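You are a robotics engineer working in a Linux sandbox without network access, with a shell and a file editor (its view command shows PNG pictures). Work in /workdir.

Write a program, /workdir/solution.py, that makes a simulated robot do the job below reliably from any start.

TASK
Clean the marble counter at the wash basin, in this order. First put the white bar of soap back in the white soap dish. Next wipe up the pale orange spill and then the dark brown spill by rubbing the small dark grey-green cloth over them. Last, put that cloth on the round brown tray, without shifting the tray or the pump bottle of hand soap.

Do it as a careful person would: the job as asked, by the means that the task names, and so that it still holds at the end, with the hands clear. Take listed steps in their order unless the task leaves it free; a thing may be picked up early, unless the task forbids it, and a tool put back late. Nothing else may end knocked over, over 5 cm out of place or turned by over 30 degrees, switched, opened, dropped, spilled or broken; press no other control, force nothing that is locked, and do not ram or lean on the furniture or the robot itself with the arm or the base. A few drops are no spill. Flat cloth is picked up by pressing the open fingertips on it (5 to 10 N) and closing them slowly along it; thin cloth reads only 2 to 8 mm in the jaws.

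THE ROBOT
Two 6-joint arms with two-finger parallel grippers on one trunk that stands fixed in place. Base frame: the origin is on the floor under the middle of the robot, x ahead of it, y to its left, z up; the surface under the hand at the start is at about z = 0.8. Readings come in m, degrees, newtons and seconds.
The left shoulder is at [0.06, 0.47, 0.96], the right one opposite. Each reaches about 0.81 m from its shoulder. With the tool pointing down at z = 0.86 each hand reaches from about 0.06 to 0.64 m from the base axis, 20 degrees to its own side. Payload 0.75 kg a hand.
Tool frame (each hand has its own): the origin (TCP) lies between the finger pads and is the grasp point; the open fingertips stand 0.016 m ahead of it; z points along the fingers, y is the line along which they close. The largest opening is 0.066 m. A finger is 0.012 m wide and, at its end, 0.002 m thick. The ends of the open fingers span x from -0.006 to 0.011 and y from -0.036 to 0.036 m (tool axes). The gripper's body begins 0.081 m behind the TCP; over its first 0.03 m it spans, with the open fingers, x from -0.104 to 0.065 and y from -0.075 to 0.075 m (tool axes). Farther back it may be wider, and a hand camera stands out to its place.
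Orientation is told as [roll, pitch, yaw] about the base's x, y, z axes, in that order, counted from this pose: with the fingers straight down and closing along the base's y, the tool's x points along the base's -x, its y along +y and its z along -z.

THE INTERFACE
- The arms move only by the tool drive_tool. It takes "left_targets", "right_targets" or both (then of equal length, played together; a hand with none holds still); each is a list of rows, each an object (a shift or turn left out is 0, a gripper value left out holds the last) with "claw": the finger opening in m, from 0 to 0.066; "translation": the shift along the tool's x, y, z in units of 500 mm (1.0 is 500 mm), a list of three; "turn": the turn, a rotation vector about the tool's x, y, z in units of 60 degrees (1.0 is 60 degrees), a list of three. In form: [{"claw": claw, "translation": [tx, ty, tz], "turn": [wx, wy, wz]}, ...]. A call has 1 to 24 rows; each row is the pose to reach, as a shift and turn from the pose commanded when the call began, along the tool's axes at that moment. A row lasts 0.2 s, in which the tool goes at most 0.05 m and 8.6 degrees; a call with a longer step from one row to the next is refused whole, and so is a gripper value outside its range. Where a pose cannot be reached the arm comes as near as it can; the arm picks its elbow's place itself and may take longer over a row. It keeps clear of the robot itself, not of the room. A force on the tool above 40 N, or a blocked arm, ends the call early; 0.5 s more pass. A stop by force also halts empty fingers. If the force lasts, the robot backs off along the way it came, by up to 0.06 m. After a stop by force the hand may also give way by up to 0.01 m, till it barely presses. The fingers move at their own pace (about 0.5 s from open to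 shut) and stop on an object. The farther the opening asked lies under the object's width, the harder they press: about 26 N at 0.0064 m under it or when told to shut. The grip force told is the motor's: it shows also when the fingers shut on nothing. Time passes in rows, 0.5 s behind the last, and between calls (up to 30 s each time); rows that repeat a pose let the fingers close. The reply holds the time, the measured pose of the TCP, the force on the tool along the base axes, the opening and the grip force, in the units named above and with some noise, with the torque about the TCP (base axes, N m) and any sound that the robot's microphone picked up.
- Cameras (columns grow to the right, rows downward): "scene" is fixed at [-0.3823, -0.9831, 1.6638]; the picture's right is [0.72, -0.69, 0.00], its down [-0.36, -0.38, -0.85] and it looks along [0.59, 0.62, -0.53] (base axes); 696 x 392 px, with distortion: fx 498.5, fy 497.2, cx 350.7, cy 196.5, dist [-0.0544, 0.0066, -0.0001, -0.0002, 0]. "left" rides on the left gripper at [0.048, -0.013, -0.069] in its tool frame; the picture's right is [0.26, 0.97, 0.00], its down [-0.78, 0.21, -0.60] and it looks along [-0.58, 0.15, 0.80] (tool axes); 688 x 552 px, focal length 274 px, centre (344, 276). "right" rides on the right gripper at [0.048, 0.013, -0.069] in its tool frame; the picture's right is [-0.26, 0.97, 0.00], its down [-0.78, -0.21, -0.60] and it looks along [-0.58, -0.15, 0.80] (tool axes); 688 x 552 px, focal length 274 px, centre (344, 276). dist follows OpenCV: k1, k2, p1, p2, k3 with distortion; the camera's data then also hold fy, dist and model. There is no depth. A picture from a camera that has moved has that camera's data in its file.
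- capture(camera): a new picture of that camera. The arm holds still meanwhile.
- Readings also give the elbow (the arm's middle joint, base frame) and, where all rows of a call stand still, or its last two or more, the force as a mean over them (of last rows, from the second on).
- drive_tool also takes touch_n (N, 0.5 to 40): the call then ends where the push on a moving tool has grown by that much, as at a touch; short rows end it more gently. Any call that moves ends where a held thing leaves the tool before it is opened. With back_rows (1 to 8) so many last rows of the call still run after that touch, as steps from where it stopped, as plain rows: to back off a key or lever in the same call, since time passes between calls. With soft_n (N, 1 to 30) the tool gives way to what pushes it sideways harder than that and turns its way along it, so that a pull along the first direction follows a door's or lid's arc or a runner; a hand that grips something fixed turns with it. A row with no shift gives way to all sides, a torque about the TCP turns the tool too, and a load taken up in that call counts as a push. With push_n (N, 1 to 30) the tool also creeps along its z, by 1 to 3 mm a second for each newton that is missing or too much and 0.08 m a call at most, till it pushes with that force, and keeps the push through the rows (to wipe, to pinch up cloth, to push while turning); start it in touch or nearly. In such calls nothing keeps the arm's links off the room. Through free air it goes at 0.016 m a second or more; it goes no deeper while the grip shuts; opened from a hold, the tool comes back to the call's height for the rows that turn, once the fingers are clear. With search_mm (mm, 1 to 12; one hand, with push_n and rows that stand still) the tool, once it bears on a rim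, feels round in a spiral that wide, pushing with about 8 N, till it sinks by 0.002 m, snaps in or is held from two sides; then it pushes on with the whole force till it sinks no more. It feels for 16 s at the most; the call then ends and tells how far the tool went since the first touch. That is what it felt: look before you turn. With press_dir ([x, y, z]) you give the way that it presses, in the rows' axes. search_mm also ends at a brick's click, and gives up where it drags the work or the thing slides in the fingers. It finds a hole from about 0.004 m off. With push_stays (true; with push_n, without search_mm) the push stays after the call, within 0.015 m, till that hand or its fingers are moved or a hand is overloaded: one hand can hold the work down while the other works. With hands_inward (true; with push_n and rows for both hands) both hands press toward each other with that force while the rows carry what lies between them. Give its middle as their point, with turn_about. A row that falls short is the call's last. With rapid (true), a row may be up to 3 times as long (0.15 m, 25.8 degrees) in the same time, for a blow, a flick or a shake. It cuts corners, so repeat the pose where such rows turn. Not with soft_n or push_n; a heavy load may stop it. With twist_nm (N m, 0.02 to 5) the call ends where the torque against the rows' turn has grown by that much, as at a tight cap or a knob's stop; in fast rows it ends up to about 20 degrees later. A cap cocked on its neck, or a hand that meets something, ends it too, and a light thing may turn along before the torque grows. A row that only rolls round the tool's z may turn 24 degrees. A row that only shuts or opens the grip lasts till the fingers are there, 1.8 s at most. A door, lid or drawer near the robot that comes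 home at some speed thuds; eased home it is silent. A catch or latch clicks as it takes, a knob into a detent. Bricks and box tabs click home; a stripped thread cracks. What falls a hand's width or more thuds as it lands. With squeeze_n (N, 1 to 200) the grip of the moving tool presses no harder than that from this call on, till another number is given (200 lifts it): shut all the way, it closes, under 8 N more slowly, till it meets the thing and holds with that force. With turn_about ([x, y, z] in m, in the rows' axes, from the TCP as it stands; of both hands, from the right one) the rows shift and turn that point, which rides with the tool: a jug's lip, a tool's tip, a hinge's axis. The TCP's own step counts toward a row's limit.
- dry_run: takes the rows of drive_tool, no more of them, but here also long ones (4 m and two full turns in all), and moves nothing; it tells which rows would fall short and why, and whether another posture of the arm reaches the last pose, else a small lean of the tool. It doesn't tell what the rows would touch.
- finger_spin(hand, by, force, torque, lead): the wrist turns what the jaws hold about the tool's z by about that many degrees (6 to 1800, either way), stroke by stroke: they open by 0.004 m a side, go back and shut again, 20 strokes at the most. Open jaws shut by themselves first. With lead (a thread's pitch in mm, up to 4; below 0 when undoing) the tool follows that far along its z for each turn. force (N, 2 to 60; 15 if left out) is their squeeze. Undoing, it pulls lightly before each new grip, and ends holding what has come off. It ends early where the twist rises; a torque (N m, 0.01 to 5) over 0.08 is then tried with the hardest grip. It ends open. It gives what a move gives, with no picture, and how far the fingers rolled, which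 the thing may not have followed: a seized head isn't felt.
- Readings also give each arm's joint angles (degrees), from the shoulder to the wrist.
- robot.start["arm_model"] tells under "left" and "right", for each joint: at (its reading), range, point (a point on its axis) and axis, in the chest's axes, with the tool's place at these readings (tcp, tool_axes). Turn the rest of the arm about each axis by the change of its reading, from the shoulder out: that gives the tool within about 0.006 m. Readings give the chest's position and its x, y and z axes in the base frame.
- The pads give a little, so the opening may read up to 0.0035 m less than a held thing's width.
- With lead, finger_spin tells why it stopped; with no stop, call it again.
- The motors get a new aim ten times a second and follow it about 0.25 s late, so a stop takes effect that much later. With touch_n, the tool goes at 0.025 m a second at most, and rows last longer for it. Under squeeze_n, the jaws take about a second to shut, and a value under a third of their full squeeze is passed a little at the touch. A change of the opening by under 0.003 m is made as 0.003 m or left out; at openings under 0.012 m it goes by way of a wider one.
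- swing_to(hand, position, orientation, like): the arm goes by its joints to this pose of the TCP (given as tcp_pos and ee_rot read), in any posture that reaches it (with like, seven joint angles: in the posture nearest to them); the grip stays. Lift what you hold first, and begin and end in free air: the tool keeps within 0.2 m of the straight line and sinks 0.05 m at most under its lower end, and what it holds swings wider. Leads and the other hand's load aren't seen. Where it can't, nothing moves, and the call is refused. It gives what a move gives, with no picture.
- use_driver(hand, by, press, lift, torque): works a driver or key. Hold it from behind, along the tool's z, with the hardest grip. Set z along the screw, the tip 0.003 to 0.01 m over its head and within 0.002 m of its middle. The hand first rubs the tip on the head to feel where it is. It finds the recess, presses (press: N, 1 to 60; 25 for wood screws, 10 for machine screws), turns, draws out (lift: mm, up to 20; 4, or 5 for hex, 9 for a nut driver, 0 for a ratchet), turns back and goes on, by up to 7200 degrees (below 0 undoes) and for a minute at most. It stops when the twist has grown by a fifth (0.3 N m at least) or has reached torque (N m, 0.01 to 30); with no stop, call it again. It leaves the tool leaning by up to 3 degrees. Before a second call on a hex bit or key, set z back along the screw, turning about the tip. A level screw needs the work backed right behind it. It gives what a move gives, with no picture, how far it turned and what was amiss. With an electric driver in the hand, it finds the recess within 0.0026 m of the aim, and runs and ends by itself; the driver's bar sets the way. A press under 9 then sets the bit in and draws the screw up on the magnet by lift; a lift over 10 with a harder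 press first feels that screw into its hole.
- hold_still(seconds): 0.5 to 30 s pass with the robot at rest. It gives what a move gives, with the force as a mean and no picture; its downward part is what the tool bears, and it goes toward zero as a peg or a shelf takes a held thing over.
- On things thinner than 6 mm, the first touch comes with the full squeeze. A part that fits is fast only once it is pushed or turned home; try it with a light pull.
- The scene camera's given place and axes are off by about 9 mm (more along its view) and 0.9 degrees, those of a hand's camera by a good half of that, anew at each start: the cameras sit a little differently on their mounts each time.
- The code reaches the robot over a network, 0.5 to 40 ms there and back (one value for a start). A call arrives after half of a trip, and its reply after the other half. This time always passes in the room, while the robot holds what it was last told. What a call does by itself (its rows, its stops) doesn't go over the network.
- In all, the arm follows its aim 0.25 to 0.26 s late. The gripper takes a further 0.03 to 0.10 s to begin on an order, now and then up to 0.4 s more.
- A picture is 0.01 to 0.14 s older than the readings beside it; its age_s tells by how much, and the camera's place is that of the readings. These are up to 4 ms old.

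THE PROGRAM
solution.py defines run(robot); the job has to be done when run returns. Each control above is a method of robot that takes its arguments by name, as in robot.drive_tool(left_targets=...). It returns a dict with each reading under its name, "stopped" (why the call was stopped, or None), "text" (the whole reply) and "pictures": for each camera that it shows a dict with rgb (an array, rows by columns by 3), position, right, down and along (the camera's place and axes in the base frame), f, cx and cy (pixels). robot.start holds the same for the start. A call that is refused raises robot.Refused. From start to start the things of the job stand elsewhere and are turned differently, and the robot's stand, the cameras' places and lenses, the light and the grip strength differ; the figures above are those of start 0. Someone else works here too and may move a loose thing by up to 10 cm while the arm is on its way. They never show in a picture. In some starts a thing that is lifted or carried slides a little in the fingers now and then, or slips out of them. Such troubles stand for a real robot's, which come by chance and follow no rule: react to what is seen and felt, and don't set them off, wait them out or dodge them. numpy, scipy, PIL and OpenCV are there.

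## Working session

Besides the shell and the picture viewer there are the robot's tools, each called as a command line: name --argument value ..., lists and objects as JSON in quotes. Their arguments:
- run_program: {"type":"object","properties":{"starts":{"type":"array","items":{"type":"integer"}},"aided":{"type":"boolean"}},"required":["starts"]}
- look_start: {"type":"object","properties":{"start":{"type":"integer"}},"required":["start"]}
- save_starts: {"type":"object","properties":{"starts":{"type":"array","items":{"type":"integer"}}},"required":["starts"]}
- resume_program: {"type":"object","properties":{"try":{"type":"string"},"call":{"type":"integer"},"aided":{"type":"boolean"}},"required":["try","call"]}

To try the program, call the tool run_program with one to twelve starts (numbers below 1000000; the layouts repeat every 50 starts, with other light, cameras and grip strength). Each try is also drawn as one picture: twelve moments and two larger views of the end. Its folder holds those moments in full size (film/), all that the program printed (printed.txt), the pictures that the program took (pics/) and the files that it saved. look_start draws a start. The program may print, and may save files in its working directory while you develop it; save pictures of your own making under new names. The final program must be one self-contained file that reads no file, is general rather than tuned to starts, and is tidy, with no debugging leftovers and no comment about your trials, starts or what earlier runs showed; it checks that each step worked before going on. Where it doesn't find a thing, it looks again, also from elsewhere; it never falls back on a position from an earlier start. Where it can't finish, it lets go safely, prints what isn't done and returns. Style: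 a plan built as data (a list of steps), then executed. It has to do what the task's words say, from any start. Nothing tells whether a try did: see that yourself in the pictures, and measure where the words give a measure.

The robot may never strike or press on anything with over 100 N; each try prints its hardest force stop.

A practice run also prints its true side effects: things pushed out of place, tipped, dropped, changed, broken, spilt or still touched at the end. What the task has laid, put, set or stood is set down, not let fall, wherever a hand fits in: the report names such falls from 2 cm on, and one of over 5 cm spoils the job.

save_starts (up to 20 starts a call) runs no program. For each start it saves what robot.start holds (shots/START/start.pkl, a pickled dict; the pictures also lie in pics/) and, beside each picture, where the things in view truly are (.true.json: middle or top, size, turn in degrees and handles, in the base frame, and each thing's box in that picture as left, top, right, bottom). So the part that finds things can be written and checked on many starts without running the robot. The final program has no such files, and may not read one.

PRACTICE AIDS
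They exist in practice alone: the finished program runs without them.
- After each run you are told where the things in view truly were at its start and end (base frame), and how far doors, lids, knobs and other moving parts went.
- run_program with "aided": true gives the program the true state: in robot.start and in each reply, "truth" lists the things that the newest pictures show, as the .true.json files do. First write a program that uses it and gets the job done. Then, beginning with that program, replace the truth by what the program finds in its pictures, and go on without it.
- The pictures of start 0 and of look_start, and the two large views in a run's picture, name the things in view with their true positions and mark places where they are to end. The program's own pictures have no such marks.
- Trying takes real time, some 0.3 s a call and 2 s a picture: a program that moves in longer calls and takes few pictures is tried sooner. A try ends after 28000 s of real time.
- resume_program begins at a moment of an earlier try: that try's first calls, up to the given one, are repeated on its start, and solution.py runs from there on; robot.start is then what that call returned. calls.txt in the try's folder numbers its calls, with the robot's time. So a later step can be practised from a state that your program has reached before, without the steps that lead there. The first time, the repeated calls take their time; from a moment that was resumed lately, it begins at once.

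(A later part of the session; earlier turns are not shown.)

```bash
cd /workdir; wc -l dev/main.py; sed -n 1,420p dev/main.py
```

```text
1107 dev/main.py
"""Clean the counter at the wash basin.

The right hand puts the soap in its dish. The left hand pinches up the cloth, rubs out the orange
and then the brown spill, and lays the cloth on the tray, while the right hand's camera checks
the work. Everything is found in the hand cameras' pictures, by its colour against the marble and
by its size. Lengths are in metres, angles in degrees, places in the base frame.

A pose is [x, y, z, lean about x, lean about y, yaw]; all angles zero is straight down.
"""
from collections import namedtuple
from functools import partial
from itertools import combinations, product

import cv2
import numpy as np
from numpy.linalg import norm
from scipy import ndimage
from scipy.optimize import least_squares
from scipy.spatial.transform import Rotation

UP = np.array([0.0, 0.0, 1.0])
DOWN = np.diag([-1.0, 1.0, -1.0])   # the tool's axes when it points straight down
OPEN = 0.066                        # widest opening
TIP = 0.016                         # from the TCP to the fingertips
TIP_CORNERS = np.array([[0.0095, -0.0335, TIP], [0.0095, 0.0335, TIP]])
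STRETCH = 0.945                     # of the arm's length; a straighter arm misreads forces
# How far a hand usually is from its readings: turn about the tool's axes, tilt round and
# across the arm's direction, height.
HAND_ERROR = np.array([1.2, 1.2, 3, 4, 2, 0.003])
MOST_ROLL = 160                     # of the wrist, either way
MOST_LAG = np.array([0.012, 0.012, 0.006, 3, 3, 3])   # of the soft joints, that is made up for
# The hand as boxes in the tool's axes: fingers, rail, camera brackets, wrist.
HAND_BOXES = [((-0.02, -0.04, -0.06), (0.02, 0.04, TIP)), ((-0.035, -0.078, -0.14), (0.035, 0.078, -0.06)),
              ((-0.125, -0.028, -0.15), (0.07, 0.028, -0.07)), ((-0.04, -0.04, -0.23), (0.04, 0.04, -0.14))]
HAND_BODY = np.array([point for box in HAND_BOXES for point in product(*np.linspace(*box, 5).T)])

COUNTER = 0.80
HIGH = 1.09                         # a TCP at this height clears all that stands on the counter
CARRY = 0.90                        # height of the TCP with something in the hand
DISH_FLOOR, TRAY_FLOOR = 0.010, 0.004
BOTTLE_RADIUS, BOTTLE_HEIGHT, PUMP_HEIGHT = 0.033, 0.19, 0.04
TRAY_RADIUS = 0.139
OFF_MIDDLE = 0.063                  # how far from the tray's middle the cloth is laid
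CLOTH_MIDDLE = 0.012                # height of the lying cloth's middle
CLOTH_TRAIL = 0.022                 # how far along the tool's x the held cloth's middle is
HANG = {"soap": 0.024, "cloth": 0.04}   # how far a held thing reaches under the TCP
PINCH_FORCE, WIPE_FORCE = 8, 5
LANE = 0.025                        # distance between the strokes of a wipe
WIPE_ROUNDS = 2

# Where a hand looks from when it searches: distance and bearing from its shoulder, and lean. It
# rests at the first. The left hand keeps inward, as a glass screen stands beside the counter.
LOOKOUTS = {"left": [(0.32, -14, -15), (0.46, -14, 25), (0.38, -49, -15), (0.30, -42, 25), (0.38, -63, -15),
                     (0.30, -14, 25), (0.52, -14, 25), (0.46, -42, -5), (0.30, -63, 15)],
            "right": [(0.30, 10, -15), (0.30, -10, -15), (0.30, 50, -15), (0.38, 70, -15), (0.38, 20, -15),
                      (0.46, 60, 5), (0.30, -10, 25), (0.46, 25, 5), (0.46, -10, 5)]}

# How the dish is looked at past the held soap: the TCP's height, and the dish's place in the
# tool's x and y, on either side of the hand.
DISH_SIGHTS = [(CARRY, (0.03, -0.125), (-0.04, 0.095)), (CARRY + 0.08, (0.02, -0.17), (-0.025, 0.145))]


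class Setback(Exception):
    """An attempt at a step has failed; the step may be tried again."""


# ---------------------------------------------------------------------------------- geometry

def heading(angle):
    return np.array([np.cos(np.radians(angle)), np.sin(np.radians(angle))])


def angle_of(vector):
    return np.degrees(np.arctan2(vector[1], vector[0]))


def nearest_turn(angle, wish, period=180):
    """The angle, give or take whole periods, that is nearest to the wish."""
    return wish + (angle - wish + period / 2) % period - period / 2


def turn(vector):
    return Rotation.from_rotvec(vector, degrees=True).as_matrix()


def axes_of(pose):
    return turn([pose[3], pose[4], 0]) @ turn([0, 0, pose[5]]) @ DOWN


def pose_of(position, axes):
    hinge = np.cross(-UP, axes[:, 2])
    lean = hinge / max(norm(hinge), 1e-9) * np.degrees(np.arctan2(norm(hinge), -axes[2, 2]))
    return np.r_[position, lean[:2], angle_of((turn(-lean) @ axes @ DOWN)[:, 0])]


def shifted(pose, shift):
    return pose + np.r_[shift, 0, 0, 0]


def rounded_ring(half_length, half_width, radius, z, inset=0.0):
    """Points round a level rectangle with rounded corners."""
    angles = np.concatenate([np.linspace(a, a + 90, 10) for a in (0, 90, 180, 270)])
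    corners = np.repeat([[1, 1], [-1, 1], [-1, -1], [1, -1]], 10, axis=0)
    ring = corners * [half_length - radius, half_width - radius] + (radius - inset) * heading(angles).T
    return np.c_[ring, np.full(len(ring), z)]


def circle(radius, z):
    return rounded_ring(radius, radius, radius, z)


def outside_hull(hull_points, points):
    """How far each point lies outside the convex hull; negative inside."""
    hull = hull_points[cv2.convexHull(hull_points.astype(np.float32), returnPoints=False)[:, 0]]
    edges = np.roll(hull, -1, axis=0) - hull
    lengths = norm(edges, axis=1)
    real = lengths > 0.01 * lengths.mean()
    normals = edges[real, ::-1] * [1, -1] / lengths[real, None]
    return (points @ normals.T - (normals * hull[real]).sum(1)).max(-1)


def disc(radius):
    return cv2.getStructuringElement(cv2.MORPH_ELLIPSE, (2 * radius + 1,) * 2)


def grown(mask, radius):
    return cv2.dilate(mask.astype(np.uint8), disc(radius)) > 0


def without_specks(mask, radius):
    return cv2.morphologyEx(mask.astype(np.uint8), cv2.MORPH_OPEN, disc(radius)) > 0


def blobs(mask, least):
    """The connected parts of a mask with at least so many cells, largest first."""
    count, labels, stats, _ = cv2.connectedComponentsWithStats(mask.astype(np.uint8))
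    areas = stats[:, cv2.CC_STAT_AREA]
    return [labels == i for i in sorted(range(1, count), key=lambda i: -areas[i]) if areas[i] >= least]


def grid(middle, half, cell):
    """Places (x, y) on a square grid."""
    steps = np.arange(-half, half + cell / 2, cell)
    return np.stack(np.meshgrid(middle[0] + steps, middle[1] + steps, indexing="ij"), axis=-1)


def at_height(places, z):
    places = np.asarray(places)[..., :2]
    return np.concatenate([places, np.full(places.shape[:-1] + (1,), z)], axis=-1)


# A rigid thing: points of its hull round its origin, that origin's height over the counter, its
# colour, and the share of its outline that has to be seen.
Solid = namedtuple("Solid", "name hull height colour needed")
# What a picture showed of a thing; `cells` are the places that a flat thing covers.
Seen = namedtuple("Seen", "at yaw cells", defaults=(0.0, None))

SOAP = Solid("soap", np.vstack([rounded_ring(0.0439, 0.0277, 0.0225, side * z, inset)
                                for z, inset in ((0.002, 0), (0.007, 0.0006), (0.011, 0.0024),
                                                 (0.014, 0.005), (0.015, 0.008))
                                for side in (-1, 1)]), 0.015, "white", 0.7)
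DISH = Solid("dish", np.vstack([rounded_ring(0.0625, 0.045, 0.026, 0),
                                rounded_ring(0.0625, 0.045, 0.026, -0.023, 0.014)]), 0.024, "white", 0.7)
TRAY = Solid("tray", np.vstack([circle(TRAY_RADIUS, 0), circle(TRAY_RADIUS - 0.012, -0.023)]), 0.024, "dark", 0.45)
ORANGE, BROWN = "pale orange spill", "dark brown spill"


# ------------------------------------------------------------------------------------ cameras

class Camera:
    """A hand's camera. It learns its place on the hand from the fingertips in its pictures, and
    the hand's true turn and height from things that it has seen from several poses."""

    def __init__(self, data, pose, shoulder):
        self.shoulder = shoulder
        tool = axes_of(pose)
        self.given_place = tool.T @ (data["position"] - pose[:3])
        self.place = self.given_place
        self.axes = Rotation.from_matrix(
            tool.T @ np.column_stack([data["right"], data["down"], data["along"]])).as_matrix()
        self.focal = np.array([data["f"], data.get("fy", data["f"])])
        self.centre = np.array([data["cx"], data["cy"]]) - 0.5
        self.marble = None
        self.brightest = -np.inf
        self.fingers = np.zeros(data["rgb"].shape[:2], bool)
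        self.sightings = []
        self.error = np.zeros(6)

    def tones(self, data):
        """Redness, blueness and lightness of each pixel, as logarithms, relative to the marble."""
        rgb = data["rgb"]
        if "dist" in data:
            lens = np.vstack([np.c_[np.diag(self.focal), self.centre], UP])
            rgb = cv2.undistort(rgb, lens, np.asarray(data["dist"], float))
        red, green, blue = cv2.split(np.log(cv2.GaussianBlur(rgb.astype(np.float32), (0, 0), 0.9) + 4))
        tones = np.dstack([red - green, blue - green, green])
        sample = tones[::4, ::4].reshape(-1, 3)
        sample = sample[sample[:, 2] > np.percentile(sample[:, 2], 55)]
        if self.marble is None:
            upper = tones[:len(tones) // 2:4, ::4].reshape(-1, 3)
            self.marble = np.median(upper[upper[:, 2] > np.percentile(upper[:, 2], 55)], axis=0)
        alike = sample[norm(sample[:, :2] - self.marble[:2], axis=1) < 0.07]
        return tones - (np.median(alike, axis=0) if len(alike) > 200 else self.marble), rgb

    def pixels(self, local):
        return local[..., :2] / np.maximum(local[..., 2:], 1e-3) * self.focal + self.centre

    def learn_fingers(self, light):
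        """What stays dark in all pictures of the open hand is finger; its corners fix the camera."""
        self.brightest = np.maximum(self.brightest, light)
        dark = self.brightest < -0.6
        expected = self.pixels((TIP_CORNERS - self.given_place) @ self.axes).astype(int)
        low = without_specks(dark, 2) & (np.arange(len(dark)) > expected[:, 1].min() - 40)[:, None]
        self.fingers = grown(sum((part for part in blobs(low, 5000) if part[-1].any()), 0 * low), 3)
        corners = []
        for corner, (column, row) in zip(TIP_CORNERS, expected):
            window = np.zeros_like(dark)
            window[max(row - 55, 0):row + 55, max(column - 55, 0):column + 55] = True
            parts = blobs(dark & window, 100)
            if not parts:
                return
            points = np.argwhere(parts[0])[:, ::-1]
            inward = 0.8 if corner[1] * self.given_place[1] > 0 else 0.3
            ahead = points @ [-np.sign(corner[1]) * inward, -np.sqrt(1 - inward ** 2)]
            corners.append(points[ahead > ahead.max() - 0.8].mean(0))
        fit = least_squares(lambda place: (self.pixels((TIP_CORNERS - place) @ self.axes) - corners).ravel(),
                            self.given_place, x_scale=1e-3)
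        if np.abs(fit.fun).max() < 2 and norm(fit.x - self.given_place) < 0.025:
            self.place = fit.x

    def tilt(self, pose, error):
        bearing = angle_of(pose[:2] - self.shoulder[:2])
        return turn([*error[3] * heading(bearing) + error[4] * heading(bearing + 90), 0])

    def tool(self, pose, error=None):
        """The true place and axes of the tool that reads this pose."""
        error = self.error if error is None else error
        return pose[:3] + error[5] * UP, self.tilt(pose, error) @ axes_of(pose) @ turn(error[:3])

    def reading(self, pose):
        """The pose that the tool reads when it truly stands at this one."""
        wanted = pose_of(pose[:3] - self.error[5] * UP,
                         self.tilt(pose, self.error).T @ axes_of(pose) @ turn(self.error[:3]).T)
        return np.r_[wanted[:5], nearest_turn(wanted[5], pose[5], 360)]

    def frame(self, pose, error=None):
        position, axes = self.tool(pose, error)
        return position + axes @ self.place, axes @ self.axes

    def landing(self, pose, rays, z, error=None):
        """Where rays, given in the camera's axes, meet the level z."""
        origin, axes = self.frame(pose, error)
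        rays = rays @ axes.T
        return origin + rays * (z - origin[2]) / np.minimum(rays[..., 2:], -1e-3)

    def learn_error(self):
        """Choose the hand's error so that sightings of one thing agree. Pairs that disagree
        widely count little, as the thing may have been moved in between."""
        sightings = self.sightings[-24:]
        pairs = np.array([(i, j) for i, j in combinations(range(len(sightings)), 2)
                          if sightings[i].name == sightings[j].name])
        if not len(pairs):
            return
        blur = np.array([s.blur for s in sightings])
        allowed = np.hypot(*blur[pairs.T])[:, None]

        def misfit(scaled, tolerance):
            places = np.array([self.landing(s.pose, s.ray, s.z, scaled * HAND_ERROR)[:2] for s in sightings])
            gaps = (places[pairs[:, 0]] - places[pairs[:, 1]]) / allowed
            return np.r_[(gaps / np.sqrt(1 + (gaps ** 2).sum(1, keepdims=True) / tolerance ** 2)).ravel(), scaled]

        scaled = self.error / HAND_ERROR
        for tolerance in (6, 3):
            scaled = least_squares(misfit, scaled, args=(tolerance,), max_nfev=12).x
        self.error = scaled * HAND_ERROR


Sighting = namedtuple("Sighting", "name pose ray z blur")


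class Picture:
    """One picture of a hand's camera, sorted into colours."""

    def __init__(self, camera, data, pose, hand_open):
        self.camera, self.pose = camera, pose
        tones, rgb = camera.tones(data)
        red, blue, light = self.red, self.blue, self.light = np.moveaxis(tones, 2, 0)
        if hand_open:
            camera.learn_fingers(light)
        self.hidden = camera.fingers.copy() if hand_open else grown(light < -1.0, 3)
        self.hidden[[0, 1, -2, -1]] = self.hidden[:, [0, 1, -2, -1]] = True
        self.glare = grown((rgb.min(2) > 235) & (light > 0.2), 6)
        self.marble = (np.abs(red) < 0.07) & (np.abs(blue) < 0.08) & (light > -0.42)
        self.white = without_specks((blue > 0.125) & (np.abs(red) < 0.2) & (light > -0.9), 2)
        self.mint = without_specks((red < -0.25) & (blue > -0.02) & (blue < 0.3) & (light > -0.25), 2)
        self.dark = (light < -0.8) | ((light < -0.2) & (np.hypot(red, blue) > 0.12))

    def project(self, points):
        origin, axes = self.camera.frame(self.pose)
        return self.camera.pixels((points - origin) @ axes)

    def landing(self, pixels, z):
        rays = at_height((pixels - self.camera.centre) / self.camera.focal, 1.0)
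        return self.camera.landing(self.pose, rays, z)

    def from_above(self, image, places, z):
        """The image's values at places on the level z; 0 where they are out of view."""
        pixels = np.clip(self.project(at_height(places, z)), -10, 5000).astype(np.float32)
        return cv2.remap(image.astype(np.float32), pixels[..., 0], pixels[..., 1], cv2.INTER_LINEAR)

    def covers(self, mask, places, z):
        return self.from_above(mask, places, z) > 0.5

    def silhouette(self, points):
        mask = np.zeros(self.hidden.shape, np.uint8)
        cv2.fillConvexPoly(mask, cv2.convexHull(np.clip(self.project(points), -3000, 3000).astype(np.int32)), 1)
        return mask > 0

    def hide(self, points):
        """Leave out what stands in the way: the hull of these points, if it is before the camera."""
        origin, axes = self.camera.frame(self.pose)
        points = points[(points - origin) @ axes[:, 2] > 0.02]
        if len(points) > 2:
            self.hidden |= self.silhouette(points)

    def surroundings(self, cell):
        """The places that the camera looks down on steeply enough."""
        origin, axes = self.camera.frame(self.pose)
        height = origin[2] - COUNTER
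        return grid(origin[:2] + 0.4 * height * axes[:2, 2], 0.12 + 1.1 * height, cell)

    def landmark(self, name, point, blur):
        """Learn from a sighting, and return the point as it lies by what was learnt."""
        origin, axes = self.camera.frame(self.pose)
        ray = (point - origin) @ axes
        blur += 0.006 * norm(ray) ** 2 / (origin[2] - point[2])
        self.camera.sightings.append(Sighting(name, self.pose, ray, point[2], blur))
        self.camera.learn_error()
        return self.camera.landing(self.pose, ray, point[2])


# ------------------------------------------------------------------------------ finding things

def fit_outline(picture, solid, at, axes, spread):
    """Shift and turn a solid, by about `spread` along and round its axes, till its silhouette
    lies on the edges of its colour. Returns its place, its axes and the share of the
    silhouette's length that is matched."""
    contours, _ = cv2.findContours((getattr(picture, solid.colour) & ~picture.hidden).astype(np.uint8),
                                   cv2.RETR_EXTERNAL, cv2.CHAIN_APPROX_NONE)
    edges = np.vstack([c[:, 0] for c in contours] + [np.zeros((0, 2), int)])
    edges = edges[~grown(picture.hidden, 2)[edges[:, 1], edges[:, 0]]]
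    pixel = norm(at - picture.camera.frame(picture.pose)[0]) / picture.camera.focal[0]

    def placed(scaled):
        change = scaled * spread
        return at + axes @ change[:3], axes @ turn(change[3:])

    def outline(scaled):
        origin, turned = placed(scaled)
        return picture.project(origin + solid.hull @ turned.T)

    scaled = np.zeros(6)
    for gate in (0.010, 0.004):
        near = edges[np.abs(outside_hull(outline(scaled), edges)) < gate / pixel + 2]
        if len(near) < 30:
            return at, axes, 0.0
        near = near[::1 + len(near) // 120]
        scaled = least_squares(lambda s: np.r_[outside_hull(outline(s), near) + 0.5, s], scaled,
                               loss="cauchy", f_scale=1 + 0.2 * gate / pixel, max_nfev=15).x
    matched = np.abs(outside_hull(outline(scaled), edges) + 0.5) < 1.2 + 0.0007 / pixel
    length = cv2.arcLength(cv2.convexHull(outline(scaled).astype(np.float32)), True)
    return *placed(scaled), matched.sum() / (0.9 * length)


def match_plan(evidence, cell, solid, inner, outer):
    """For each place in a view from above, the most by which the evidence in a band inside the
    solid's ground plan exceeds that in a band round it, and the yaw that gives it."""
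    half_length, half_width = solid.hull[:, :2].max(0)
    patch = grid((0, 0), cell * round((half_length + 0.035) / cell), cell)
    score, yaws = np.full(evidence.shape, -2.0), np.zeros(evidence.shape)
    for yaw in range(0, 180, 6) if half_length > half_width else [0]:
        gap = outside_hull((solid.hull @ turn([0, 0, yaw]).T)[:, :2], patch)
        inside, ring = ((gap > low) & (gap < high) for low, high in (inner, outer))
        match = cv2.filter2D(evidence, -1, inside / inside.sum() - ring / ring.sum(), borderType=cv2.BORDER_CONSTANT)
        yaws[match > score] = yaw
        score = np.maximum(score, match)
    return score, yaws


def likely_places(picture, solid):
    """The few places where the solid's colour has most nearly its shape."""
    z, half_length = COUNTER + solid.height, solid.hull[:, 0].max()
    cell = max(0.003, half_length / 25)
    places = picture.surroundings(cell)
    evidence = picture.from_above((2.0 * getattr(picture, solid.colour) - 1) * ~picture.hidden, places, z)
    score, yaws = match_plan(evidence, cell, solid, (-1, -0.003), (0.007, 0.018))
    for _ in range(3):
        best = np.unravel_index(score.argmax(), score.shape)
        if score[best] > 0.9:
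            yield Seen(at_height(places[best], z), yaws[best])
        score[norm(places - places[best], axis=-1) < half_length] = -2


def fit_solid(picture, solid, guess, needed):
    """The solid near a guess, if it has the right size and stands free on the marble."""
    z = COUNTER + solid.height
    at, axes, matched = fit_outline(picture, solid, guess.at, turn([0, 0, guess.yaw]),
                                    np.array([0.03, 0.03, 0.008 if needed > 0.4 else 0.001, 1, 1, 15]))
    view = picture.camera.frame(picture.pose)[0] - at_height(at, z)
    if matched < needed or abs(at[2] - z) > 0.005 + 0.12 * view[2] or norm(view[:2]) > 1.3 * view[2]:
        return None
    shape = picture.silhouette(at + solid.hull @ axes.T)
    gaps = ndimage.distance_transform_edt(~shape) * norm(view) / picture.camera.focal[0]
    ring = (gaps > 0.008) & (gaps < 0.02) & ~picture.hidden
    if (picture.marble | picture.glare)[ring].sum() <= 0.6 * ring.sum():
        return None
    at = picture.landing(picture.project(at), z)
    return Seen(picture.landmark(solid.name, at, 0.001 / min(matched, 1) ** 2), angle_of(axes[:, 0]))
```

```bash
cd /workdir; sed -n 420,800p dev/main.py
```

```text
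def find_solid(picture, solid, expected=None):
    """Find a solid; where it is expected, less of it has to be in view."""
    for guess in likely_places(picture, solid):
        seen = fit_solid(picture, solid, guess, solid.needed)
        if seen:
            return seen
    return expected and fit_solid(picture, solid, expected, 0.3)


def soap_on_dish(picture, dish):
    """The soap in or on the dish, where white lies on white, by the shade round its bright face."""
    cell, z = 0.002, COUNTER + DISH_FLOOR + SOAP.height
    places = grid(dish.at, 0.14, cell)
    light = picture.from_above(np.clip(picture.light, -0.6, 0.35) * ~picture.hidden, places, z + 0.005)
    score, yaws = match_plan(light, cell, SOAP, (-0.008, -0.002), (0.002, 0.007))
    white = picture.from_above(picture.white, places, z)
    score[(cv2.blur(white, (19, 19)) < 0.9) | (norm(places - dish.at[:2], axis=-1) > 0.09)] = 0
    best = np.unravel_index(score.argmax(), score.shape)
    return Seen(at_height(places[best], z), yaws[best]) if score[best] > 0.42 else None


def find_bottle(picture):
    """The pump bottle, by the round part of its mint green head; its cells are head and nozzle."""
    z = COUNTER + BOTTLE_HEIGHT
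    for head in blobs(picture.mint, 100):
        depth = ndimage.distance_transform_edt(head)
        at = picture.landing(np.argwhere(depth > 0.8 * depth.max()).mean(0)[::-1], z)
        origin, axes = picture.camera.frame(picture.pose)
        radius = depth.max() * ((at - origin) @ axes[:, 2]) / picture.camera.focal[0]
        if 0.008 < radius < 0.035 and norm(at[:2] - origin[:2]) < 1.8 * (origin[2] - at[2]):
            return Seen(at, cells=picture.landing(np.argwhere(depth == 1)[:, ::-1], z)[:, :2])
    return None


def bottle_hull(bottle):
    return np.vstack([circle(BOTTLE_RADIUS + 0.01, z) + at_height(bottle.at, COUNTER)
                      for z in np.linspace(0, BOTTLE_HEIGHT, 5)])


def room_for_hand(pose, bottle):
    """How far the gripper's body stays from the pump bottle."""
    body = pose[:3] + HAND_BODY @ axes_of(pose).T
    places, over_top = body[:, :2], body[:, 2] - COUNTER - BOTTLE_HEIGHT
    beside = np.where(over_top > -PUMP_HEIGHT, outside_hull(bottle.cells, places) - 0.005,
                      norm(places - bottle.at[:2], axis=1) - BOTTLE_RADIUS)
    return np.maximum(beside, over_top - 0.015).min()


def held_soap(picture):
    """The soap's middle in the tool's axes, and the hull that it then fills."""
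    position, tool = picture.camera.tool(picture.pose)
    at, axes, _ = fit_outline(picture, SOAP, position + (HANG["soap"] - SOAP.height) * tool[:, 2], tool,
                              np.array([0.015, 0.002, 0.004, 2, 10, 3]))
    return (at - position) @ tool, at + 1.1 * SOAP.hull @ axes.T


def flat_things(picture, mask, ground, z, least, most):
    """The parts of a mask that lie on the given ground and cover a fitting area, largest first:
    for each its places, the share of its rim that is in view, and its lightness."""
    cell = 0.002
    places = picture.surroundings(cell)
    visible = picture.covers(~picture.hidden, places, z)
    ground = picture.covers(ground, places, z)
    light = picture.from_above(picture.light, places, z)
    for blob in blobs(picture.covers(mask & ~picture.hidden, places, z), least / cell ** 2):
        blob = ndimage.binary_fill_holes(blob)
        rim, ring = grown(blob, 2) & ~blob, grown(blob, 8) & ~grown(blob, 4) & visible
        if blob.sum() * cell ** 2 < most and ring.any() and ground[ring].mean() > 0.55:
            cut = blob[[0, -1]].any() or blob[:, [0, -1]].any()
            yield places[blob], 0.0 if cut else visible[rim].mean(), np.median(light[blob])


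def find_spill(picture, name):
    stained = without_specks((picture.red > 0.11) & (picture.blue < -0.1), 1)
    for cells, in_view, light in flat_things(picture, stained, picture.marble | picture.glare, COUNTER, 8e-4, 0.012):
        _, sides, _ = cv2.minAreaRect(cells.astype(np.float32))
        if in_view > 0.97 and max(sides) < 2 * min(sides) and (light > -0.6) == (name == ORANGE):
            middle = cells.mean(0)
            at = picture.landmark(name, at_height(middle, COUNTER), 0.002)
            return Seen(at, cells=cells - middle + at[:2])
    return None


def stains(picture, spill, others):
    """The places on and round a spill that are still tinted, leaving out the other spills.
    None if they aren't in full view."""
    cell = 0.002
    places = grid(spill.at, 0.09, cell)
    gap, *other_gaps = (outside_hull(each.cells, places) for each in [spill, *others])
    area = gap < 0.03
    for other_gap in other_gaps:
        area &= other_gap > 0.02
    clear = picture.covers(~picture.hidden & (picture.light > -1.6), places, COUNTER)
    if clear[gap < 0.005].mean() < 0.97:
        return None
    tint = picture.red - picture.blue + 0.12 * picture.light   # shade alone reddens a little
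    tint = cv2.GaussianBlur(picture.from_above(tint, places, COUNTER), (0, 0), 0.8)
    tinted = (tint - np.median(tint[clear & (gap > 0.01)]) > 0.11) & area & clear
    return places[without_specks(tinted, 1)]


def grey_green(picture):
    red, blue = (cv2.GaussianBlur(tone, (0, 0), 1.5) for tone in (picture.red, picture.blue))
    green = (red < -0.075) & (red > -0.27) & (blue > -0.04) & (blue < 0.17) & (picture.light < -0.1)
    return without_specks(~without_specks(~without_specks(green, 1), 3), 3)


def cloth_share(picture, place):
    """How much of what is in view round a place is cloth, which in the hand's shade is just dark."""
    places = grid(place, 0.022, 0.002)
    visible = picture.covers(~picture.hidden, places, place[2])
    cloth = picture.covers(grey_green(picture) | (picture.light < -1.0), places, place[2])
    return (cloth & visible).sum() / max(visible.sum(), 1)


def find_cloth(picture):
    green = grey_green(picture)
    z = COUNTER + CLOTH_MIDDLE
    for cells, in_view, _ in flat_things(picture, green, ~green, z, 0.003, 0.06):
        if in_view > 0.7:
            at = at_height(cells.mean(0), z)
            if in_view > 0.97:
                at = picture.landmark("cloth", at, 0.005)
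            return Seen(at, cells=cells - cells.mean(0) + at[:2])
    return None


# --------------------------------------------------------------------------------------- arms

class Arm:
    """One arm with its hand and camera. `aim` is the pose last commanded."""

    def __init__(self, job, side):
        self.job, self.side = job, side
        start = job.robot.start
        model = start["arm_model"][side]
        shoulder, elbow, wrist = np.array(model["point"])[[1, 3, 5]]
        self.shoulder = shoulder + start["chest position"]
        self.span = STRETCH * (norm(elbow - shoulder) + norm(wrist - elbow))
        self.hand_length = norm(model["tcp"] - wrist)
        self.lookouts = [self.pose_at(at_height(self.shoulder[:2] + distance * heading(bearing), HIGH), lean=lean)
                         for distance, bearing, lean in LOOKOUTS[side]]
        self.aim = self.pose
        self.load = None
        self.adrift = False
        self.camera = Camera(start["pictures"][side], self.pose, self.shoulder)
        self.camera.learn_fingers(self.camera.tones(start["pictures"][side])[0][..., 2])

    @property
    def pose(self):
        reading = self.job.reading
        axes = Rotation.from_euler("xyz", reading[self.side + "_ee_rot"], degrees=True).as_matrix() @ DOWN
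        return pose_of(reading[self.side + "_tcp_pos"], axes)

    @property
    def width(self):
        return self.job.reading[self.side + "_grip_width"]

    def bearing(self, place):
        return angle_of(place[:2] - self.shoulder[:2])

    def lean_for(self, point, least=0, back=0.0):
        """The least lean away from the shoulder with which the hand reaches a point, or stands
        `back` from it along the fingers."""
        leans = np.arange(least, 90)
        out = norm(point[:2] - self.shoulder[:2]) - (self.hand_length + back) * np.sin(np.radians(leans))
        up = point[2] - self.shoulder[2] + (self.hand_length + back) * np.cos(np.radians(leans))
        fitting = leans[np.hypot(out, up) <= self.span]
        return fitting[0] if len(fitting) else 90

    def pose_at(self, point, yaw=None, lean=0, back=0.0):
        """A pose at a point, or `back` from it along the fingers, that leans at least as given."""
        bearing = self.bearing(point)
        lean = self.lean_for(point, lean, back)
        if lean > 70:
            raise Setback(f"the {self.side} hand doesn't reach {np.round(point, 2)}")
        pose = np.r_[point, lean * heading(bearing - 90), bearing if yaw is None else yaw]
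        return shifted(pose, -back * axes_of(pose)[:, 2])

    def view_of(self, place, distance):
        """A pose at the safe height that has a place in view, from about that distance short of it."""
        bearing = self.bearing(place)
        distance = min(distance, norm(place[:2] - self.shoulder[:2]) - 0.25)
        while True:
            point = at_height(place[:2] - distance * heading(bearing), HIGH)
            lean = np.degrees(np.arctan2(distance, HIGH - COUNTER)) - 9
            if self.lean_for(point, lean) == lean:
                return self.pose_at(point, bearing, lean)
            distance += 0.02

    def raised(self, pose):
        """The pose at the safe height, drawn back toward the shoulder if the arm is too short."""
        pose = np.r_[pose[:2], max(pose[2], HIGH), pose[3:]]
        wrist = pose[:3] - self.hand_length * axes_of(pose)[:, 2] - self.shoulder
        excess = norm(wrist[:2]) - np.sqrt(self.span ** 2 - wrist[2] ** 2)
        return shifted(pose, np.r_[-max(excess, 0) * heading(angle_of(wrist)), 0])

    def call(self, tool, **arguments):
        """Call a tool that moves this arm. Returns whether it ended at a touch that was asked for."""
        reading = self.job.reading = getattr(self.job.robot, tool)(**arguments)
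        stopped = reading["stopped"]
        if "out of reach" in reading["text"]:
            stopped, self.adrift = f"the {self.side} hand has fallen short", True
        if stopped:
            self.aim = self.pose
        if self.load and self.width < 0.001:
            load, self.load = self.load, None
            raise Setback(f"the {load} has left the {self.side} hand")
        if stopped and not ("touch_n" in arguments and "force" in stopped):
            raise Setback(stopped)
        return bool(stopped)

    def play(self, poses, claws=None, **options):
        """Play poses as rows, in as many calls as they need, unless they lead into the pump bottle."""
        if self.job.bottle:
            now, *ahead = (room_for_hand(pose, self.job.bottle) for pose in [self.aim, *poses])
            if min(ahead) < min(now - 0.003, 0):
                raise Setback(f"the pump bottle is in the {self.side} hand's way")
        for first in range(0, len(poses), 24):
            origin, axes = self.aim[:3], axes_of(self.aim)
            part = poses[first:first + 24]
            rows = [{"translation": ((pose[:3] - origin) @ axes / 0.5).tolist(),
                     "turn": (Rotation.from_matrix(axes.T @ axes_of(pose)).as_rotvec(degrees=True) / 60).tolist()}
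                    for pose in part]
            for row, claw in zip(rows, [] if claws is None else claws[first:]):
                row["claw"] = float(claw)
            if "push_n" in options:
                options["press_dir"] = (-UP @ axes).tolist()
                self.adrift = True
            self.aim = part[-1]
            if self.call("drive_tool", **{self.side + "_targets": rows}, **options):
                return True
        return False

    def move(self, *waypoints, step=0.035, rest=1, **options):
        """Go straight from waypoint to waypoint, `step` a row at most, then rest for some rows."""
        poses = [self.aim]
        for waypoint in waypoints:
            change = waypoint - poses[-1]
            count = int(np.ceil(max(norm(change[:3]) / step, norm(change[3:]) / 7, 1)))
            poses += list(np.linspace(poses[-1], waypoint, count + 1)[1:])
        return self.play(poses[1:] + [poses[-1]] * rest, **options)

    def aim_for(self, pose):
        """The aim that brings the hand truly to a pose, with its error and the joints' present lag."""
        lag = self.aim - self.pose
        lag[5] = nearest_turn(lag[5], 0, 360)
        return self.camera.reading(pose) + np.clip(lag, -MOST_LAG, MOST_LAG)

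    def travel(self, pose):
        """Take the empty hand to a pose; if it is far, over the top of everything."""
        way = []
        if norm(pose[:2] - self.aim[:2]) > 0.12 or abs(pose[5] - self.aim[5]) > 40:
            way = [self.raised(end) for end in (self.aim, pose) if end[2] < HIGH - 0.03]
        self.move(*way, pose, step=0.045)

    def carry(self, pose):
        """Go to a pose at a low height, swerving round the pump bottle."""
        bottle = self.job.bottle
        way = np.linspace(self.aim, pose, 2 + int(norm(pose[:3] - self.aim[:3]) / 0.05))
        for waypoint in way[1:-1]:
            away = heading(angle_of(waypoint[:2] - bottle.at[:2]))
            while room_for_hand(waypoint, bottle) < 0.025:
                waypoint[:2] += 0.005 * away
        self.move(*way[1:], step=0.03)

    def lower(self, pose, beyond=0.0):
        """Go down to a pose, and `beyond` it until something bears the hand. Joint friction can
        feign a touch, so an early one is tried again more firmly. Returns how far over the pose
        the hand has stopped."""
        aim = shifted(self.aim_for(pose), -beyond * UP)
        for firmness in (6, 9, 12):
            touched = self.move(aim, step=0.005, rest=0, touch_n=firmness)
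            excess = self.camera.tool(self.pose)[0][2] - pose[2]
            if touched:
                self.aim = np.r_[aim[:2], self.pose[2], aim[3:]]
            if not touched or excess < 0.003:
                break
        return excess

    def rise(self, z):
        """Go straight up. After a push, or a row that fell short, the robot's aim is adrift of the
        one kept here; then the hand goes by its readings and the aim is set anew."""
        goal = self.raised(self.aim) if z >= HIGH else self.aim.copy()
        goal[2] = max(z, self.aim[2])
        if not self.adrift:
            self.move(goal, step=0.03, rest=0)
            return
        for _ in range(4):
            missing = goal[2] - self.pose[2]
            if missing < 0.025:
                break
            self.move(np.r_[goal[:2], self.aim[2] + missing, goal[3:]], step=0.02, rest=0)
        self.aim, self.adrift = goal, False
        self.call("swing_to", hand=self.side, position=goal[:3].tolist(),
                  orientation=Rotation.from_matrix(axes_of(goal) @ DOWN).as_euler("xyz", degrees=True).tolist(),
                  like=self.job.reading[self.side + "_joint angles"])

    def grip(self, claw):
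        self.play([self.aim] * 3, [claw] * 3)

    def release(self, claw=OPEN):
        self.load = None
        self.grip(claw)

    def withdraw(self):
        """Set down what the hand holds, open it and take it up to the safe height."""
        if self.load:
            self.lower(np.r_[self.aim[:2], COUNTER + HANG[self.load], self.aim[3:]], beyond=0.005)
        if self.width < OPEN - 0.001:
            self.release()
        if self.aim[2] < HIGH - 0.001:
            self.rise(HIGH)

    def look(self):
        """A new picture, with the pump bottle noted and left out."""
        data = self.job.robot.capture(camera=self.side)["pictures"][self.side]
        picture = Picture(self.camera, data, self.pose, self.width > OPEN - 0.0015)
        bottle = find_bottle(picture) or self.job.bottle
        if bottle:
            picture.hide(bottle_hull(bottle))
        return picture

    def retire(self):
        self.withdraw()
        self.travel(self.lookouts[0])

    def search(self, name, finder, last_seen=None):
        """Look for a thing where it was last seen, then from one lookout after another."""
        poses = [self.view_of(last_seen.at, 0.1)] if last_seen else []
        first = poses[0] if poses else self.aim
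        for pose in poses + sorted(self.lookouts, key=lambda pose: norm(pose[:2] - first[:2])):
            self.travel(pose)
            seen = finder(self.look())
            if seen:
                return seen
        raise Setback(f"the {name} wasn't found")

    def close_in(self, name, finder, seen, pose_for, distances):
        """Come nearer to a thing by stages, with a new look at each, or else from a little farther
        back. A stage is repeated if the thing has moved."""
        def look_from(distance):
            self.travel(self.aim_for(pose_for(seen, distance)))
            return finder(self.look())

        for distance in distances:
            for _ in range(3):
                earlier, seen = seen, look_from(distance) or look_from(distance + 0.03)
                if not seen:
                    raise Setback(f"the {name} isn't where it was seen")
                if norm(seen.at - earlier.at) < 0.25 * distance:
                    break
            else:
                raise Setback(f"the {name} doesn't stay in one place")
        return seen


# ------------------------------------------------------------------------------------ the work

class Job:
    """The robot and what is known of the things on the counter."""

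    def __init__(self, robot):
        self.robot, self.reading = robot, robot.start
        self.bottle = self.tray = self.soap = self.dish = self.cloth = None
        self.spills = {}     # as the left camera saw them
        self.watched = {}    # as the right camera saw them
        self.dirty = {}      # the places that are still to be wiped
        self.left, self.right = Arm(self, "left"), Arm(self, "right")

    # Getting one's bearings

    def raise_hands(self):
        for arm in (self.left, self.right):
            arm.withdraw()

    def hands_are_clear(self):
        return all(arm.pose[2] > HIGH - 0.05 and not arm.load for arm in (self.left, self.right))

    def find_spills(self):
```

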